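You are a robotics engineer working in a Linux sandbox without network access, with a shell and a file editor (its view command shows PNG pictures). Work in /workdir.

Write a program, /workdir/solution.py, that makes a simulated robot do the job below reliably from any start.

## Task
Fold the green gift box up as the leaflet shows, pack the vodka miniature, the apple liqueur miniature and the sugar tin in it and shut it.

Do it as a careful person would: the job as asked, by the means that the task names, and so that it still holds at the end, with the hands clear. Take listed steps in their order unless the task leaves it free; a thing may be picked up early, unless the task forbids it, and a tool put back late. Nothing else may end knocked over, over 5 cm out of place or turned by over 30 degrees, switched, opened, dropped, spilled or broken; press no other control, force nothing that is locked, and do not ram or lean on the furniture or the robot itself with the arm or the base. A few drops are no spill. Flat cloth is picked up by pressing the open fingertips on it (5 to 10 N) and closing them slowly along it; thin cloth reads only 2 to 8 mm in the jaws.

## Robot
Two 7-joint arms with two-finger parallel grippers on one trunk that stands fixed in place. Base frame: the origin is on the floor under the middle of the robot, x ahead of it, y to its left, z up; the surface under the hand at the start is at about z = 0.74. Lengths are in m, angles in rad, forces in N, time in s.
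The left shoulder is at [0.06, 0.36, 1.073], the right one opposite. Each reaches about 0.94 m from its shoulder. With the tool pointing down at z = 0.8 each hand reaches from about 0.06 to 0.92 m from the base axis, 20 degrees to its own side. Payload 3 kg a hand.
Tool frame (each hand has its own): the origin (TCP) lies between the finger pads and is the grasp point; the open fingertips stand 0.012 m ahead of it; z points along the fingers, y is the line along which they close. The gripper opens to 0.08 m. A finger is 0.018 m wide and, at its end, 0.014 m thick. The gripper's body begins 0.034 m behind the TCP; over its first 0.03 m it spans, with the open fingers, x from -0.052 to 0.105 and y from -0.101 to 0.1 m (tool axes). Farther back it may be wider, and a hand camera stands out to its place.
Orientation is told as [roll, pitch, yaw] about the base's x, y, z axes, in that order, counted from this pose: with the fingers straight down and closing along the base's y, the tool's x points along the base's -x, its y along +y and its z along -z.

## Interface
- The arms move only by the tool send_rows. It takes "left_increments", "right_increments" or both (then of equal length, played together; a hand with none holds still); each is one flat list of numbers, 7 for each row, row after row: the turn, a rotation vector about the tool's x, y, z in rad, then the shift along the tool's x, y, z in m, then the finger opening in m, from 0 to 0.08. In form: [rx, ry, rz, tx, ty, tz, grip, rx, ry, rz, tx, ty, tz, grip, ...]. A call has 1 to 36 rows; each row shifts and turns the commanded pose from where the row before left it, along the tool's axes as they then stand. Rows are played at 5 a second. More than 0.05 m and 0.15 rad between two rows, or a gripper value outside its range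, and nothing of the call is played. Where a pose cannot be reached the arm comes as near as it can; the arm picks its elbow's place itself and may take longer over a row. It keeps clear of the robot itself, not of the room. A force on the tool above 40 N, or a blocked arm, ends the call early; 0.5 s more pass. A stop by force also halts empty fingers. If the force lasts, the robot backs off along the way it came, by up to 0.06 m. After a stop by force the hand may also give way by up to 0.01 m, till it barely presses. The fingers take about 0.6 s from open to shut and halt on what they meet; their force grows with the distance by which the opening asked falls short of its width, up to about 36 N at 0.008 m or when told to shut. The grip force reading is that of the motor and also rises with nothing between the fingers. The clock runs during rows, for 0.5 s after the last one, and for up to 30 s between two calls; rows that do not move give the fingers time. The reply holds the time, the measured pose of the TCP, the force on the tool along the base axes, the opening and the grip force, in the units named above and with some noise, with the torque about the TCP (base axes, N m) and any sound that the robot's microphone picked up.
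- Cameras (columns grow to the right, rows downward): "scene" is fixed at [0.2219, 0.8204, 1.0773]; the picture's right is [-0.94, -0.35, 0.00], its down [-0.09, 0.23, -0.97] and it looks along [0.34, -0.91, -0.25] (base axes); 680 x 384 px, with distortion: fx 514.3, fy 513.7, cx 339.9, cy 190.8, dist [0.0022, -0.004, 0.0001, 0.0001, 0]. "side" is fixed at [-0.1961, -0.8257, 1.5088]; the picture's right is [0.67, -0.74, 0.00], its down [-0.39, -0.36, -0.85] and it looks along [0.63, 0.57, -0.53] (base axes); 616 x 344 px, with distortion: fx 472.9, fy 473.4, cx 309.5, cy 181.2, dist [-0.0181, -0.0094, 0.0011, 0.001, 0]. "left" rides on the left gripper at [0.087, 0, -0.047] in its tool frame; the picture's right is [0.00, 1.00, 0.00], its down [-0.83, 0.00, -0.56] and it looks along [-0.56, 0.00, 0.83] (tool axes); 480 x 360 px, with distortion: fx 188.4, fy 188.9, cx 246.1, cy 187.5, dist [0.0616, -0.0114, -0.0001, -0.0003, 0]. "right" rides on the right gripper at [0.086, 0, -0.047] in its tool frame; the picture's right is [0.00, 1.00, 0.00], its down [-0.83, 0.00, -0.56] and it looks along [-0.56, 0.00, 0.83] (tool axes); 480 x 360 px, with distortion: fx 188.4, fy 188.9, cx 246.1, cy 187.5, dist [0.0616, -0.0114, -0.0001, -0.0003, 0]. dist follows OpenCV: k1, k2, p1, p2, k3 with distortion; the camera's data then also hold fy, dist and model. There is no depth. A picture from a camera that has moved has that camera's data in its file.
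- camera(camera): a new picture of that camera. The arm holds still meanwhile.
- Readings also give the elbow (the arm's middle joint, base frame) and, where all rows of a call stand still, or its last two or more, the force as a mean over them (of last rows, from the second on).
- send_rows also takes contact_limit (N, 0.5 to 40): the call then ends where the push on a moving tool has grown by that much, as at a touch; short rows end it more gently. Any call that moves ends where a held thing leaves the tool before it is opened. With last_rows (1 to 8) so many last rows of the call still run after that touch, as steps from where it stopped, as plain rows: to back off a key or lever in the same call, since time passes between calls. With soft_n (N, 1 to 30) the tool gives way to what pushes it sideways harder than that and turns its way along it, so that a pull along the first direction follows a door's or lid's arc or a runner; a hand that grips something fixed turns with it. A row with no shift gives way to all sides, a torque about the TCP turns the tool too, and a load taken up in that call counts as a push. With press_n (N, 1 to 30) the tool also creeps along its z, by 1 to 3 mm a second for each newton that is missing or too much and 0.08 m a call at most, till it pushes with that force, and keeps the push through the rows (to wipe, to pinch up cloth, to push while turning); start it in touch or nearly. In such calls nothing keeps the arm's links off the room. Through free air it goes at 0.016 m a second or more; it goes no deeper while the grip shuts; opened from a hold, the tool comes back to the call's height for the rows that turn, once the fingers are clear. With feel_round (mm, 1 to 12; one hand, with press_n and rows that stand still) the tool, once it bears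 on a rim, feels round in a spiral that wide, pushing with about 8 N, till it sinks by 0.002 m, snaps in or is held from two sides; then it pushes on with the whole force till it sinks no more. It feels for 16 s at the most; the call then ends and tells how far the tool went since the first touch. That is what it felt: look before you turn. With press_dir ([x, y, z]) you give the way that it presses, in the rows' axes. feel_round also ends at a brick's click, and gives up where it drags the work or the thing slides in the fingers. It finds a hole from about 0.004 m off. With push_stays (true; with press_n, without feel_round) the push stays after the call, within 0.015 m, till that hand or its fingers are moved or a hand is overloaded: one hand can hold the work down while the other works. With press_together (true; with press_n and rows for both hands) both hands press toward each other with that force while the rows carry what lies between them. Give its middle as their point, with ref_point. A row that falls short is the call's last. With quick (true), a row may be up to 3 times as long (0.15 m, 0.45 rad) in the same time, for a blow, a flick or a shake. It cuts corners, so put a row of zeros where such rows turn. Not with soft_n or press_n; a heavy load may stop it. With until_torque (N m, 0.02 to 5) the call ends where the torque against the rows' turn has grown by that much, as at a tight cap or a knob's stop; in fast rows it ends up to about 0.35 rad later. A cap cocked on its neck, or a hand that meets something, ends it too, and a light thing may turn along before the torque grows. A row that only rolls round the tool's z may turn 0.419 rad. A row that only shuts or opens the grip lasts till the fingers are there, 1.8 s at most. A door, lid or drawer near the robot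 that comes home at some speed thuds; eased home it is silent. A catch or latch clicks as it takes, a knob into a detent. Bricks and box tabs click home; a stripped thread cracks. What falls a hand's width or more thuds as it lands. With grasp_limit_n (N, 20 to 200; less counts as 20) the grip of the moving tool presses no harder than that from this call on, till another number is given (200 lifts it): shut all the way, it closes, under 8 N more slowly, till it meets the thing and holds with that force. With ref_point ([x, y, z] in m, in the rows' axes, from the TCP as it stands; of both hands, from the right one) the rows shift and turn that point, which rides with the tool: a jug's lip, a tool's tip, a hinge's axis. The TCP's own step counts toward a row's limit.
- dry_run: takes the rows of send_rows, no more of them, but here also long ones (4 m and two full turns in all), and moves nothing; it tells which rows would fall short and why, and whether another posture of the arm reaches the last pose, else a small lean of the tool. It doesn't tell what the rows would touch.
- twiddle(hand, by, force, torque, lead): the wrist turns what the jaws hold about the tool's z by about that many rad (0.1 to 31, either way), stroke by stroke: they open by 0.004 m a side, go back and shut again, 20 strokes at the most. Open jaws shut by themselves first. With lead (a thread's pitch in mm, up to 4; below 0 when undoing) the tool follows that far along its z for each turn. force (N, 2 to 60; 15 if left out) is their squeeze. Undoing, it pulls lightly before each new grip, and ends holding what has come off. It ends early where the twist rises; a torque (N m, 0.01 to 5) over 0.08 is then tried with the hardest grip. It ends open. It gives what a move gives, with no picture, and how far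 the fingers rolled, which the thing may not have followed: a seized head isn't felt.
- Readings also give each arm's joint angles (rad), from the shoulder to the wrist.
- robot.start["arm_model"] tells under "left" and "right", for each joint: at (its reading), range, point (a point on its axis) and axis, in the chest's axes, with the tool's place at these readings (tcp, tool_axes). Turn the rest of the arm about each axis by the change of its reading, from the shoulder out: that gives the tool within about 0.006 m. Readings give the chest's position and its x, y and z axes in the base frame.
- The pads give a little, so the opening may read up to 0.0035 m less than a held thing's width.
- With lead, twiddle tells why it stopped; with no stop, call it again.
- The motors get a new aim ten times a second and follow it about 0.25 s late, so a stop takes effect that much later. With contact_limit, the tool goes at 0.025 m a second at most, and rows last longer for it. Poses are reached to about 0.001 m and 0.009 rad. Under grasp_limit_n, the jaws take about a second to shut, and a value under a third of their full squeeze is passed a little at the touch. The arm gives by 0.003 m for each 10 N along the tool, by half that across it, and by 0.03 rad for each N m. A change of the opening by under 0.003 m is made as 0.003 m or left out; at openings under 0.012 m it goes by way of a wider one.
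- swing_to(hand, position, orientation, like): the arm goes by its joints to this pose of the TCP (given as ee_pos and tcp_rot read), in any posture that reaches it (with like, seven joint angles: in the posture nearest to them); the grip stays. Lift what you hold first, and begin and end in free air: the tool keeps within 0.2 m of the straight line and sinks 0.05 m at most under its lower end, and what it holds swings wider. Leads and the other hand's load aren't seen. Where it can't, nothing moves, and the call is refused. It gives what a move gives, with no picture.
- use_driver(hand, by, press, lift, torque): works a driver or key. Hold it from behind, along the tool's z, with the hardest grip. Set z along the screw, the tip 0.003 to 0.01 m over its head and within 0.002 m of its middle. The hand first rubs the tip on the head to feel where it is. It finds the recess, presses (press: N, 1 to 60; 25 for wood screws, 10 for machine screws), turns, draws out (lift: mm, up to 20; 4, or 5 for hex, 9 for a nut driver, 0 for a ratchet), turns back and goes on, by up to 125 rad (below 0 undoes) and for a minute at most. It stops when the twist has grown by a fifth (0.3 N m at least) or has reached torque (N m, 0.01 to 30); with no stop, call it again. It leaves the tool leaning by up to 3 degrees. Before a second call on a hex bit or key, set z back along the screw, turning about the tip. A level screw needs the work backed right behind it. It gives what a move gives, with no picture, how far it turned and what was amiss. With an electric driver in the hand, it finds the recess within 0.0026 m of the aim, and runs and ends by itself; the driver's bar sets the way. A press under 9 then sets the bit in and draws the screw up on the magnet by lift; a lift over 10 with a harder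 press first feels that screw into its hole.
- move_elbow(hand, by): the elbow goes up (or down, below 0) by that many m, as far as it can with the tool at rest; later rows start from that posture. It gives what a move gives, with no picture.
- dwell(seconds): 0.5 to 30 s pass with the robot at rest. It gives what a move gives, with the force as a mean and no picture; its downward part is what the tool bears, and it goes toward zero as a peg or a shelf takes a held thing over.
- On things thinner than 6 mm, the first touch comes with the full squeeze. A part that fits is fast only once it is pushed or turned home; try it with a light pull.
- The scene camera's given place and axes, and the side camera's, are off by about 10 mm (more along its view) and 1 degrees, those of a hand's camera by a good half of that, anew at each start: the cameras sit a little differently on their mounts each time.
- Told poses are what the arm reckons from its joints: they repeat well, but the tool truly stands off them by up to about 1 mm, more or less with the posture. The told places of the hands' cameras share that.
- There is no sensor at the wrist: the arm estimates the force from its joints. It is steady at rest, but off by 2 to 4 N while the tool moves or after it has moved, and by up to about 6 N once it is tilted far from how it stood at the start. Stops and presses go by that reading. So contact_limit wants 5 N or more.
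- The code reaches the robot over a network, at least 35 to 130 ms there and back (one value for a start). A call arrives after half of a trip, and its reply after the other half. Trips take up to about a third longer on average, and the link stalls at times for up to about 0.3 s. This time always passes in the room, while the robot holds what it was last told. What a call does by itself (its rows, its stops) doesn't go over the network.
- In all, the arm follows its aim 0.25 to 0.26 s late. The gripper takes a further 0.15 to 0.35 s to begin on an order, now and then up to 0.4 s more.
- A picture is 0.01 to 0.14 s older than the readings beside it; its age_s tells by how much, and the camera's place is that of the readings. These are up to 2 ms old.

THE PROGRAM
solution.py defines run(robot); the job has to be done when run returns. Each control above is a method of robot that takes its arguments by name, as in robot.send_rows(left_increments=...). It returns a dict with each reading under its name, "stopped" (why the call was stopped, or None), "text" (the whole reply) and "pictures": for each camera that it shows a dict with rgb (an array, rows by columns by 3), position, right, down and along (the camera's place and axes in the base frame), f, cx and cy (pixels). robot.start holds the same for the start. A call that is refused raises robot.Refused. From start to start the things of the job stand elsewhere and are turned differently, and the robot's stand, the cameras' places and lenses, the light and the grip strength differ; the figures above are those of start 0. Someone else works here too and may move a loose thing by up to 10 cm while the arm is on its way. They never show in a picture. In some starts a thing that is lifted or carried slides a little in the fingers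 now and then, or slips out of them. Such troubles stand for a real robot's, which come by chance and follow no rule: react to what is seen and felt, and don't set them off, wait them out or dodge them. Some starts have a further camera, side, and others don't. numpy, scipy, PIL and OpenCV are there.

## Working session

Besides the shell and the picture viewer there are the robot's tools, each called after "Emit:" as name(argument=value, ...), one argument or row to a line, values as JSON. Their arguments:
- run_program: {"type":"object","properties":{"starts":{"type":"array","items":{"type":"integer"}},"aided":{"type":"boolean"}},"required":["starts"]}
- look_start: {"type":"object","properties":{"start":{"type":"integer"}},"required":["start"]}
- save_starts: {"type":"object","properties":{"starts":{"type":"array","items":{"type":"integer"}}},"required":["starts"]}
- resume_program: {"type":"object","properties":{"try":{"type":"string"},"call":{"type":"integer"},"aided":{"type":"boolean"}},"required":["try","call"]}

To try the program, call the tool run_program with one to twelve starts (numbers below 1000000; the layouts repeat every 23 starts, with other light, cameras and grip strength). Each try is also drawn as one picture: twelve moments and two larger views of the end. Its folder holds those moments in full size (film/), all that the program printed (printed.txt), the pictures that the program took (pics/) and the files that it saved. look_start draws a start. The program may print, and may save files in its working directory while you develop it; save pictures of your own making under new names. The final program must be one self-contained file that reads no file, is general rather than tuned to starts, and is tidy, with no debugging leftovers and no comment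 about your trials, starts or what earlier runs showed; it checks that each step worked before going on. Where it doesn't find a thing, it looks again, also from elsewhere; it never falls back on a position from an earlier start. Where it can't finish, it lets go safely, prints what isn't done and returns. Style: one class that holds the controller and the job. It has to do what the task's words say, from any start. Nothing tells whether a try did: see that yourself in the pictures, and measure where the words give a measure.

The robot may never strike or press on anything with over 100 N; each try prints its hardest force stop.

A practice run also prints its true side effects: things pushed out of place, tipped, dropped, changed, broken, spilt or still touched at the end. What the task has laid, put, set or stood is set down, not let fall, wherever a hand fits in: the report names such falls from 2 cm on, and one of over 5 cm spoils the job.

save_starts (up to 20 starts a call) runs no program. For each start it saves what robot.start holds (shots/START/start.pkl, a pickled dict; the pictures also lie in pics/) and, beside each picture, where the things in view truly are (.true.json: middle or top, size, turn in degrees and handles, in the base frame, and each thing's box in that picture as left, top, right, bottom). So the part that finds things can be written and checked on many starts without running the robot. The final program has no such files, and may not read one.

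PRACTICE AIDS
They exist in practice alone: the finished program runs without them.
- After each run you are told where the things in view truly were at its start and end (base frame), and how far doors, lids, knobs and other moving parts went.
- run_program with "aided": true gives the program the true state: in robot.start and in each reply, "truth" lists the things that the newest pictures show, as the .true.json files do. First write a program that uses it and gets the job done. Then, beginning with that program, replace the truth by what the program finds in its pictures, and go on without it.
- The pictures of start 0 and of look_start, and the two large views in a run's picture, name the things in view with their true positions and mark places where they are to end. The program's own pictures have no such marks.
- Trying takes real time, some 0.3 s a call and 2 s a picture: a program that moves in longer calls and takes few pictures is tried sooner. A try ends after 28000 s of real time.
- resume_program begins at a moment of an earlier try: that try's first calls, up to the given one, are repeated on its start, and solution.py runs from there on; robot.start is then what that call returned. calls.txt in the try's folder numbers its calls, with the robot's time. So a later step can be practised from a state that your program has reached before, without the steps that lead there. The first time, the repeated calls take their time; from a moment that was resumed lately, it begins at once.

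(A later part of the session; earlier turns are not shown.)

```bash
cd /workdir && ls && ls dev
```

```text
__pycache__
dev
mk.sh
pics
runs
shots
solution.py
st.sh
start0
v
data.py
e1.py
e10.py
e11.py
e12.py
e13.py
e14.py
e15.py
e16.py
e17.py
e18.py
e19.py
e2.py
e20.py
e3.py
e4.py
e5.py
e6.py
e7.py
e8.py
e9.py
fake.py
geo.py
lay.py
lib0.py
main.py
main_v1.py
main_v2.py
p1.py
p2.py
rect_hand.py
tools.py
top.py
vis.py
wrap.py
x1.py
x2.py
x3.py
x4.py
```

```bash
cd /workdir && cat dev/main.py
```

```text
import re

import numpy as np
import cv2
from scipy.spatial.transform import Rotation

HANDS = ('left', 'right')
TABLE = 740.0
DOWN = np.diag([-1.0, 1.0, -1.0])


def turn(axis, degrees):
    return Rotation.from_rotvec(np.radians(degrees) * np.asarray(axis, float)).as_matrix()


def rx(degrees):
    return turn((1, 0, 0), degrees)


def ry(degrees):
    return turn((0, 1, 0), degrees)


def rz(degrees):
    return turn((0, 0, 1), degrees)


def pose(place, axes=np.eye(3), point=(0, 0, 0)):
    """The pose with these axes that has its own `point` at `place`."""
    T = np.eye(4)
    T[:3, :3] = axes
    T[:3, 3] = np.asarray(place, float) - axes @ np.asarray(point, float)
    return T


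def hinge(point, axes):
    return pose(point, axes, point)


def shift(x=0.0, y=0.0, z=0.0):
    return pose((x, y, z))


def twist(A, B):
    return Rotation.from_matrix(A[:3, :3].T @ B[:3, :3]).as_rotvec()


def blend(A, B, s):
    return pose(A[:3, 3] + s * (B[:3, 3] - A[:3, 3]), A[:3, :3] @ Rotation.from_rotvec(s * twist(A, B)).as_matrix())


def polar(degrees):
    return np.array([np.cos(np.radians(degrees)), np.sin(np.radians(degrees))])


def steps(a, b, size):
    return np.linspace(a, b, int(np.ceil(abs(b - a) / size)) + 1)


def hand_of(side):
    return 'right' if side > 0 else 'left'


def outward(side, lean=0.0):
    """Jaws across the box, camera and lean toward this side."""
    return ry(side * lean) @ rz(90 + 90 * side) @ DOWN


ALONG = rz(90) @ DOWN


def rectangle(x0, x1, y0, y1):
    return [(x0, y0), (x1, y0), (x1, y1), (x0, y1)]


def cut_blank():
    """Each panel of the flat blank: its parent, a point on its crease, the crease's axis and its outline."""
    tuck = [(90, 243.9), (90, 282), (84, 295), (72, 300)]
    ear = [(100, 65), (157.5, 66), (157.5, 107), (132, 121), (100, 122.5)]
    wing = [(92, 126.5), (100, 127), (112, 133.3), (125.3, 146), (146.5, 178), (146.5, 222), (92, 240)]
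    panels = {'base': (None, (0, 0), (1, 0), rectangle(-103.4, 103.4, -61.6, 61.6)),
              'front': ('base', (0, -61.6), (-1, 0), rectangle(-100, 100, -124.3, -61.6)),
              'back': ('base', (0, 61.6), (1, 0), rectangle(-100, 100, 61.6, 124.6)),
              'lid': ('back', (0, 124.6), (1, 0), rectangle(-92, 92, 124.6, 243.9)),
              'tuck': ('lid', (0, 243.9), (1, 0), tuck + [(-x, y) for x, y in tuck[::-1]])}
    for side in (1, -1):
        name = hand_of(side) + ' '
        for part, parent, crease, outline in (
                ('back ear', 'back', 100, ear), ('front ear', 'front', 100, [(x, -y) for x, y in ear[::-1]]),
                ('wall', 'base', 103.4, rectangle(103.4, 166.3, -63.5, 63.5)), ('top', name + 'wall', 166.3, rectangle(166.3, 173.1, -60, 60)),
                ('inner', name + 'top', 173.1, [(173.1, -59.5), (234, -55.5), (234, 55.5), (173.1, 59.5)]), ('wing', 'lid', 92, wing)):
            panels[name + part] = (parent, (side * crease, 0), (0, -side), [(side * x, y) for x, y in outline[::side]])
    return panels


PANELS = cut_blank()


def panel_pose(name, folds):
    """Where a panel's flat coordinates lie in the box's frame, with the creases at these angles."""
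    parent, point, axis, _ = PANELS[name]
    return panel_pose(parent, folds) @ hinge((*point, 1.5), turn((*axis, 0), folds.get(name, 0))) if parent else np.eye(4)


def against(place, axes):
    """Shut fingers with these axes that touch a panel's outer face at this place on it."""
    normal = -place[:3, 2]
    return pose(place[:3, 3] + normal * (np.abs(normal @ axes[:, :2]) @ (9, 14)), axes, (0, 0, 12))


class Trouble(Exception):
    pass


class Slipped(Trouble):
    pass


class GiftBox:
    def __init__(self, robot):
        self.robot = robot
        self.state = dict(robot.start)
        self.aim = {h: self.measured(h) for h in HANDS}
        self.jaws = {h: 80.0 for h in HANDS}
        self.box = np.eye(4)
        self.keep = 0.6
        self.holding = set()
        self.fold = {}
        self.clicks = 0
        self.headroom = 170.0

    # ------------------------------------------------------------------ control

    def call(self, control, **args):
        reply = getattr(self.robot, control)(**args)
        self.state.update(reply)
        self.clicks += reply.get('text', '').count('click')
        return reply

    def measured(self, hand):
        axes = Rotation.from_euler('xyz', self.state[hand + '_tcp_rot']).as_matrix() @ DOWN
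        return pose(np.array(self.state[hand + '_ee_pos']) * 1e3, axes)

    def force(self, hand):
        return np.array(self.state[hand + '_ft_force'])

    def width(self, hand):
        return self.state[hand + '_grip_width'] * 1e3

    def play(self, ways, jaws=None, speed=200.0, **options):
        """Takes the hands through their poses (base frame) together, easing in and out."""
        jaws = jaws or {}
        count = max(len(way) for way in ways.values())
        ways = {h: [self.aim[h]] + list(way) + [way[-1]] * (count - len(way)) for h, way in ways.items()}
        widths = {h: np.broadcast_to(jaws.get(h, self.jaws[h]), count) for h in ways}
        length = [max(max(np.linalg.norm(w[i + 1][:3, 3] - w[i][:3, 3]) / 45, np.linalg.norm(twist(w[i], w[i + 1])) / 0.14)
                      for w in ways.values()) for i in range(count)]
        rows = []
        for i in range(count):
            before, after, marks = sum(length[:i]), sum(length[i + 1:]), [0.0]
            while len(marks) == 1 or marks[-1] < length[i] - 1e-9:
                starting = np.sqrt(0.44 * (before + marks[-1])) + 0.16
                ending = max(np.sqrt(0.44 * (length[i] - marks[-1] + after)) - 0.22, 0.06)
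                marks.append(marks[-1] + min(speed / 225, 1.0, starting, ending))
            rows += [{h: (blend(w[i], w[i + 1], m / marks[-1]), widths[h][i]) for h, w in ways.items()} for m in marks[1:]]
        while rows:
            args = {h + '_increments': [] for h in ways}
            for row in rows[:36]:
                for h, (T, w) in row.items():
                    step = self.aim[h][:3, :3].T @ (T[:3, 3] - self.aim[h][:3, 3])
                    args[h + '_increments'] += [float(v) for v in (*twist(self.aim[h], T), *step / 1e3, w / 1e3)]
                    self.aim[h], self.jaws[h] = T, w
            why = self.call('send_rows', **args, **options)['stopped']
            if not why and all(np.linalg.norm(self.measured(h)[:3, 3] - self.aim[h][:3, 3]) < 15 for h in ways):
                rows = rows[36:]
                continue
            self.aim = {h: self.measured(h) for h in HANDS}
            lost = re.search(r'row (\d+) \((\w+) hand\).*left the tool', why or '')
            if not lost:
                raise Trouble(why or 'a pose was out of reach')
            if lost[2] in self.holding:
                raise Slipped(why)
            rows = rows[max(int(lost[1]) - 1, 1):]

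    def move(self, hand, *way, jaws=None, speed=200.0):
        """Takes one hand through poses given in the box's frame."""
        way = [self.box @ T for T in way] or [self.aim[hand]]
        self.play({hand: way}, {} if jaws is None else {hand: jaws}, speed)

    def pinch(self, hand):
        self.move(hand, jaws=0)
        self.holding.add(hand)

    def release(self, hand, width=30.0):
        self.holding.discard(hand)
        self.move(hand, jaws=width)

    def local(self, hand):
        return np.linalg.inv(self.box) @ self.aim[hand]

    def wait(self, seconds):
        self.call('dwell', seconds=float(seconds))

    def swing(self, hand, T):
        """Goes over everything to a pose in free air, and turns the elbow away from the other arm on the way."""
        def raised(P):
            return shift(z=max(TABLE + self.headroom - P[2, 3], 0)) @ P

        if self.aim[hand][2, 3] < TABLE + self.headroom - 5:
            self.play({hand: [raised(self.aim[hand])]})
        rpy = Rotation.from_matrix(T[:3, :3] @ DOWN).as_euler('xyz')
        like = [-0.8, 0.7, 1.15, 2.3, -0.85, 0.65, 0.9 + float(rpy[2] if hand == 'left' else -rpy[2])]
        self.call('swing_to', hand=hand, position=[float(v) for v in raised(T)[:3, 3] / 1e3], orientation=[float(v) for v in rpy], like=like)
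        self.aim[hand] = raised(T)
        if self.aim[hand][2, 3] > T[2, 3] + 5:
            self.play({hand: [T]})

    # ------------------------------------------------------------------ folding

    def raise_front(self):
        holder, worker = ('left', 'right') if self.box[1, 1] > 0 else ('right', 'left')
        side = 1 if worker == 'right' else -1
        back = (0, -side * 52, 12)

        def press(y, z):
            return pose((-32 * side, y, z), outward(-side), (0, 0, 12))

        def finger(y, z):
            return pose((32 * side, y, z), outward(side), back)

        def on_edge(angle, radius, below):
            c, s = polar(angle)
            return finger(-61.6 - radius * c - below * s, 1.5 + radius * s - below * c)

        def behind(angle):
            if angle >= 90:
                return shift(y=1.6) @ on_edge(angle, 50, 1.5)
            return shift(y=1.6, z=-np.interp(angle, (40, 90), (11, 12.7))) @ on_edge(angle, 62.7, 1.5)

        self.swing(holder, self.box @ shift(x=-28 * side) @ press(100, 200))
        self.swing(worker, self.box @ shift(x=68 * side) @ finger(-135, 200))
        self.play({holder: [self.box @ press(62, z) for z in (60, 6)], worker: [self.box @ finger(-135, 60), self.box @ finger(-131, 4)]},
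                  {holder: 80, worker: 76})
        self.move(holder, press(62, -4), speed=15)
        self.move(worker, finger(-128, 1), finger(-119.3, 1), speed=10)
        self.move(worker, *[on_edge(a, 57.7, 0.5) for a in steps(3, 50, 4)], speed=20)
        self.wait(2)
        self.move(worker, finger(-140, 50))
        self.move(holder, press(62, 12), press(185, 12), press(185, 6))
        self.move(holder, press(185, -4), speed=15)
        self.move(worker, finger(-135, 20), finger(-128, 6))
        self.move(worker, *[behind(a) for a in steps(15, 151.5, 7)], speed=60)
        self.wait(10)
        self.note('front held')
        self.move(worker, *[behind(a) for a in steps(145, 70, 12)], speed=120)
        self.play({holder: [self.box @ press(185, 110)], worker: [shift(z=90) @ self.aim[worker]]})
        self.note('front')

    def front_grip(self, x, side, radius=50.0):
        return pose((x, -61.6, 1.5 + radius), outward(side))

    def hold_front(self, side, x=25.0):
        hand = hand_of(side)
        self.swing(hand, self.box @ self.front_grip(side * x, side, 130))
        self.move(hand, self.front_grip(side * x, side), jaws=40)
        self.pinch(hand)

    def let_go(self, hand, width=30.0, rise=80.0):
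        self.release(hand, width)
        self.play({hand: [shift(z=rise) @ self.aim[hand]]})

    def corner(self, side, x, y, z):
        """The shut fingers, leaning outward, with the inner edge of their tips at this place."""
        return pose((side * x, y, z), outward(side, 25), (-9, 0, 12))

    def get_under(self, side, edge, y, lift):
        hand, holder = hand_of(side), hand_of(-side)
        for _ in range(4):
            rest = self.local(holder)
            try:
                self.play({hand: [self.box @ self.corner(side, edge + 25, y, 90)], holder: [self.box @ shift(z=lift) @ rest]}, {hand: 0})
                self.move(hand, self.corner(side, edge + 12, y, 20), self.corner(side, edge - 8.5, y, 20), speed=120)
                self.note('under')
                self.move(holder, rest, speed=80)
                return
            except Slipped:
                self.note('slipped')
                self.let_go(holder, 40, 40)
                self.move(hand, self.corner(side, edge + 25, y, 25), self.corner(side, edge + 25, y, 90))
                self.locate()
                self.hold_front(-side)
                self.locate()
        raise Trouble('the box keeps slipping')

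    def fold_back_ear(self, side):
        hand = hand_of(side)

        def at(angle, radius=46.0):
            x, z = (100, 1.5) + radius * polar(angle - 2)
            return self.corner(side, x, 88, z)

        self.get_under(side, 157.5, 88, 77)
        self.move(hand, *[at(a) for a in steps(30, 88 / self.keep, 12)], speed=90)
        self.wait(7)
        self.note('back ear held')
        self.move(hand, *[at(a) for a in steps(135, 65, 18)], self.corner(side, 140, 88, 100))
        self.note('back ear')

    def fold_front_ear(self, side):
        hand = hand_of(side)

        def at(angle, z=42.0):
            c, s = polar(angle)
            x, y = (100, -62.3) + np.interp(angle, (90, 140), (34, 46)) * polar(angle) + (1.5 + 14 * abs(c)) * np.array([s, -c])
            return self.corner(side, x, y, z)

        self.move(hand, at(-50, 100), at(-50))
        self.move(hand, *[at(a) for a in steps(-40, 88 / self.keep, 12)], speed=90)
        self.wait(7)
        self.note('front ear held')
        self.move(hand, *[at(a) for a in steps(135, 65, 18)], at(65, 100))
        self.note('front ear')

    def start_side(self, side):
        hand = hand_of(side)

        def at(angle):
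            x, z = (103.4, 1.5) + 112 * polar(angle)
            return self.corner(side, x, -5, z)

        self.get_under(side, 234, -5, 55)
        self.move(hand, *[at(a) for a in steps(16, 64, 8)], speed=90)
        self.wait(3)
        self.note('side held')
        self.move(hand, *[at(a) for a in steps(56, 32, 8)], self.corner(side, 235, -5, 70), self.corner(side, 235, -5, 140))
        self.note('side')

    def ear_grip(self, wall, ear, lean, out=0.0):
        grip = pose((-100, 97.6, 43.5), rx(-lean) @ ALONG, (0, 0, out))
        return hinge((0, 61.6, 1.5), rx(wall)) @ hinge((-100, 0, 1.5), ry(ear - 90)) @ grip

    def raise_back(self):
        self.swing('left', self.box @ self.ear_grip(0, 88, 35, 90))
        for end, lean in ((60, 35), (89, 60)):
            start = self.fold.get('back', 0)
            self.move('left', self.ear_grip(start, 88, lean, 50), self.ear_grip(start, 88, lean), jaws=30)
            self.pinch('left')
            self.note('ear pinched')
            self.move('left', *[self.ear_grip(a, np.interp(a - start, (0, 25), (88, 65)), lean) for a in steps(start + 5, end, 6)], speed=90)
            self.note('back raised')
            if end < 88:
                self.wait(5)
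                self.move('left', *[self.ear_grip(a, np.interp(a, (30, 45), (88, 65)), lean) for a in steps(55, 28, 5)], speed=90)
                self.release('left')
                self.move('left', self.ear_grip(28, 88, lean, 50))
                self.locate()
                self.note('back rests')

    @staticmethod
    def chain(outer, top, along):
        """A point on the outside of the inner wall, with the outer wall and both top creases at these angles."""
        inner = polar(outer + 2 * top)
        return (103.4, 1.5) + 62.9 * polar(outer) + 6.8 * polar(outer + top) + along * inner + 1.5 * np.array([inner[1], -inner[0]])

    def roll_side(self, side):
        hand = hand_of(side)

        def finger(x, z, width, lean, back=0.0):
            return pose((side * x, 0, z), ry(side * lean) @ ALONG, (0, side * (width / 2 + back), 12))

        def push(outer, top):
            x, z = self.chain(outer, top, 43)
            return finger(max(x, self.chain(outer, top, 61)[0]), z, 44, 12, 14)

        self.swing(hand, self.box @ finger(245, 150, 44, 12, 14))
        self.move(hand, finger(245, 42, 44, 12, 14), jaws=44)
        self.move(hand, *[push(*a) for a in ((20, 2), (30, 2), (42, 4), (55, 6), (70, 10), (84, 15))], speed=70)
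        self.note('up', hand)
        self.move(hand, *[push(*a) for a in ((88, 25), (90, 35), (90, 45))], speed=60)
        self.note('level', hand)
        for tops in ((50, 55, 60), (65, 70), (75, 80)):
            way, widths = [], []
            for top in tops:
                x, z = self.chain(90, top, 29 + (top - 45) / 5)
                widths.append(109 - x)
                way.append(finger(x, z, widths[-1], np.interp(top, (55, 80), (12, 0))))
            self.move(hand, *way, jaws=widths, speed=20)
            self.note(f'top {top}', hand)
        def squeeze(lean):
            return pose((side * 98.5, 0, 37), ry(side * lean) @ ALONG)

        self.move(hand, shift(x=-side * 4) @ squeeze(-9), jaws=30, speed=60)
        self.move(hand, jaws=0)
        self.note('squeezed', hand)
        self.clicks = 0
        for lean in (1, -8) * 5:
            self.move(hand, squeeze(lean))
            self.note(f'lean {lean}', hand)
            if self.clicks >= 2:
                break
        self.let_go(hand, 40, 100)
        self.note('free', hand)

    # ------------------------------------------------------------------ packing

    def park(self, hand):
        self.swing(hand, pose((420, 420 if hand == 'left' else -420, TABLE + 340), DOWN))

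    def pack(self, name, slot):
        thing = self.things[name]
        hand = 'left' if (np.linalg.inv(self.box) @ thing)[0, 3] < 0 else 'right'
        if slot:
            grips = [pose((0, -3, 18), rz(a) @ DOWN) for a in (90, -90)]
        else:
            grips = [pose((0, 0, 23), rz(a) @ DOWN) for a in range(0, 360, 15)]
        grip = min(grips, key=lambda G: (thing @ G)[0, 0])
        self.swing(hand, shift(z=250) @ thing @ grip)
        self.play({hand: [shift(z=60) @ thing @ grip, thing @ grip]}, {hand: 72})
        self.pinch(hand)
        self.note('picked')
        self.play({hand: [shift(z=260) @ thing @ grip]})
        if slot:
            y = 3 - (ALONG @ np.linalg.inv(grip)[:3, 3])[1]
            down = pose((29.5 * slot, y, 4), ry(-12 * slot) @ ALONG, (0, 21 * slot, 18))
        else:
            down = pose((0, 0, 36.5), ALONG)
        self.move(hand, shift(y=-20, z=250) @ down, shift(y=-8, z=90) @ down, shift(z=60) @ down, down)
        self.note('lowered')
        self.release(hand, self.width(hand) + 9)
        self.move(hand, down @ shift(z=-60), shift(y=-20, z=250) @ down)
        self.note('packed')
        self.park(hand)

    # ------------------------------------------------------------------ shutting

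    def tuck_grip(self, side, angle=0.0, out=0.0):
        return panel_pose('tuck', {'back': 88, 'tuck': angle}) @ pose((side * 30, 286 + out, 1.5), rx(-90) @ outward(side))

    def hold_tuck(self, side):
        hand = hand_of(side)
        self.swing(hand, self.box @ self.tuck_grip(side, out=70))
        self.move(hand, self.tuck_grip(side), jaws=50)
        self.pinch(hand)

    def fold_wing(self, side):
        hand, wing = hand_of(side), hand_of(side) + ' wing'
        axes = rz(-side * 15) @ ry(side * 60) @ ALONG

        def at(angle):
            return against(panel_pose(wing, {'back': 88, wing: angle}) @ shift(side * 128, 192), axes)

        self.swing(hand, self.box @ shift(x=side * 70, z=60) @ at(-25))
        self.move(hand, shift(x=side * 45) @ at(-25), at(-25), jaws=0)
        self.move(hand, *[at(a) for a in steps(-15, 93 / self.keep, 12)], speed=90)
        self.wait(7)
        self.note('wing held')
        self.move(hand, *[at(a) for a in steps(140, 65, 18)], shift(x=side * 90, z=40) @ at(65))
        self.note('wing')

    def hold_wall(self, side):
        hand = hand_of(side)
        down = pose((side * 105, 0, 66), outward(side, 38), (-3, 0, 12))
        self.swing(hand, self.box @ shift(x=side * 70, z=80) @ down)
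        self.move(hand, shift(x=side * 10, z=15) @ down, shift(z=4) @ down, jaws=70)
        self.move(hand, shift(z=-5) @ down, speed=15)
        self.note('wall held')

    def bend_tuck(self, side):
        hand = hand_of(side)
        self.move(hand, *[self.tuck_grip(side, a) for a in steps(8, 100, 8)], speed=120)
        self.wait(7)
        self.note('tuck held')
        self.move(hand, *[self.tuck_grip(side, a) for a in steps(92, 58, 8)])
        self.release(hand, 40)
        self.move(hand, self.tuck_grip(side, 58, 50), shift(z=60) @ self.tuck_grip(side, 30, 50))
        self.note('tuck')

    def shut_lid(self, side):
        hand = hand_of(side)

        def on_tuck(lid, tuck):
            place = panel_pose('tuck', {'back': 88, 'lid': lid, 'tuck': tuck}) @ (side * 20, 274, 0, 1)
            return pose(place[:3], rx(np.clip(lid + tuck / 2 - 92, -25, 28)) @ outward(side), (0, side * 20, 12))

        def on_lid(lid, tilt, width):
            place = panel_pose('lid', {'back': 88, 'lid': lid}) @ (side * 20, 212, 0, 1)
            return pose(place[:3], rx(tilt) @ outward(side), (0, -side * width / 2, 12))

        self.move(hand, shift(z=60) @ on_tuck(0, 50), on_tuck(0, 50), jaws=40)
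        for way in (((6, 62), (12, 72), (17, 85), (22, 98)), ((28, 108), (35, 112), (42, 112), (50, 112)), ((57, 112), (64, 112), (71, 112))):
            self.move(hand, *[on_tuck(*a) for a in way], speed=70)
            self.note(f'lid {way[-1]}')
        self.move(hand, *[on_lid(71, 28 - 4 * i, 40 + 5 * i) for i in range(1, 5)], jaws=[45, 50, 55, 60], speed=50)
        self.note('lid open')
        for a, b in ((75, 86), (88, 92), (93, 94.5)):
            self.move(hand, *[on_lid(c, 12, 60) for c in steps(a, b, 4)], speed=30)
            self.note(f'lid {b}')
        self.play({hand: [shift(z=120) @ self.aim[hand]]})
        self.note('lid free')

    def note(self, text, *cameras):
        pass

    def stage_front(self):
        self.locate()
        self.raise_front()

    def stage_right_flaps(self):
        self.locate()
        self.swing('right', self.box @ self.corner(1, 200, 60, 140))
        self.hold_front(-1)
        self.locate()
        self.fold_back_ear(1)
        self.fold_front_ear(1)
        self.start_side(1)
        self.let_go('left')

    def stage_left_flaps(self):
        self.swing('left', self.box @ self.corner(-1, 200, 60, 140))
        self.hold_front(1)
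        self.locate()
        self.fold_back_ear(-1)
        self.fold_front_ear(-1)

    def stage_back(self):
        self.let_go('right')
        self.hold_front(1, 70)
        self.locate()
        self.raise_back()
        self.let_go('right')

    def stage_right_side(self):
        self.headroom = 170
        self.locate()
        self.roll_side(1)

    def stage_left_side(self):
        self.move('left', *[self.ear_grip(89, a, 60) for a in (72, 80)], speed=90)
        self.release('left', 20)
        self.move('left', self.ear_grip(89, 80, 60, 90))
        self.note('ear free')
        self.swing('left', self.box @ self.corner(-1, 240, -5, 140))
        self.locate()
        self.hold_front(1, 70)
        self.locate()
        self.start_side(-1)
        self.roll_side(-1)

    def stage_pack(self):
        self.headroom = 340
        self.let_go('right')
        self.park('left')
        self.park('right')
        for name, slot in (('vodka miniature', -1), ('apple liqueur miniature', 1), ('sugar tin', 0)):
            self.locate()
            self.pack(name, slot)

    def stage_wings(self):
        self.locate()
        self.hold_tuck(-1)
        self.fold_wing(1)
        self.let_go('left', 40, 70)
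        self.park('left')
        self.park('right')
        self.locate()
        self.hold_tuck(1)
        self.fold_wing(-1)

    def stage_tuck(self):
        self.hold_wall(-1)
        self.bend_tuck(1)

    def stage_lid(self):
        self.locate()
        self.shut_lid(1)
        self.play({'left': [shift(z=80) @ self.aim['left']]})
        self.park('left')
        self.wait(3)
        self.note('end')

    STAGES = ('front', 'right_flaps', 'left_flaps', 'back', 'right_side', 'left_side', 'pack', 'wings', 'tuck', 'lid')
```

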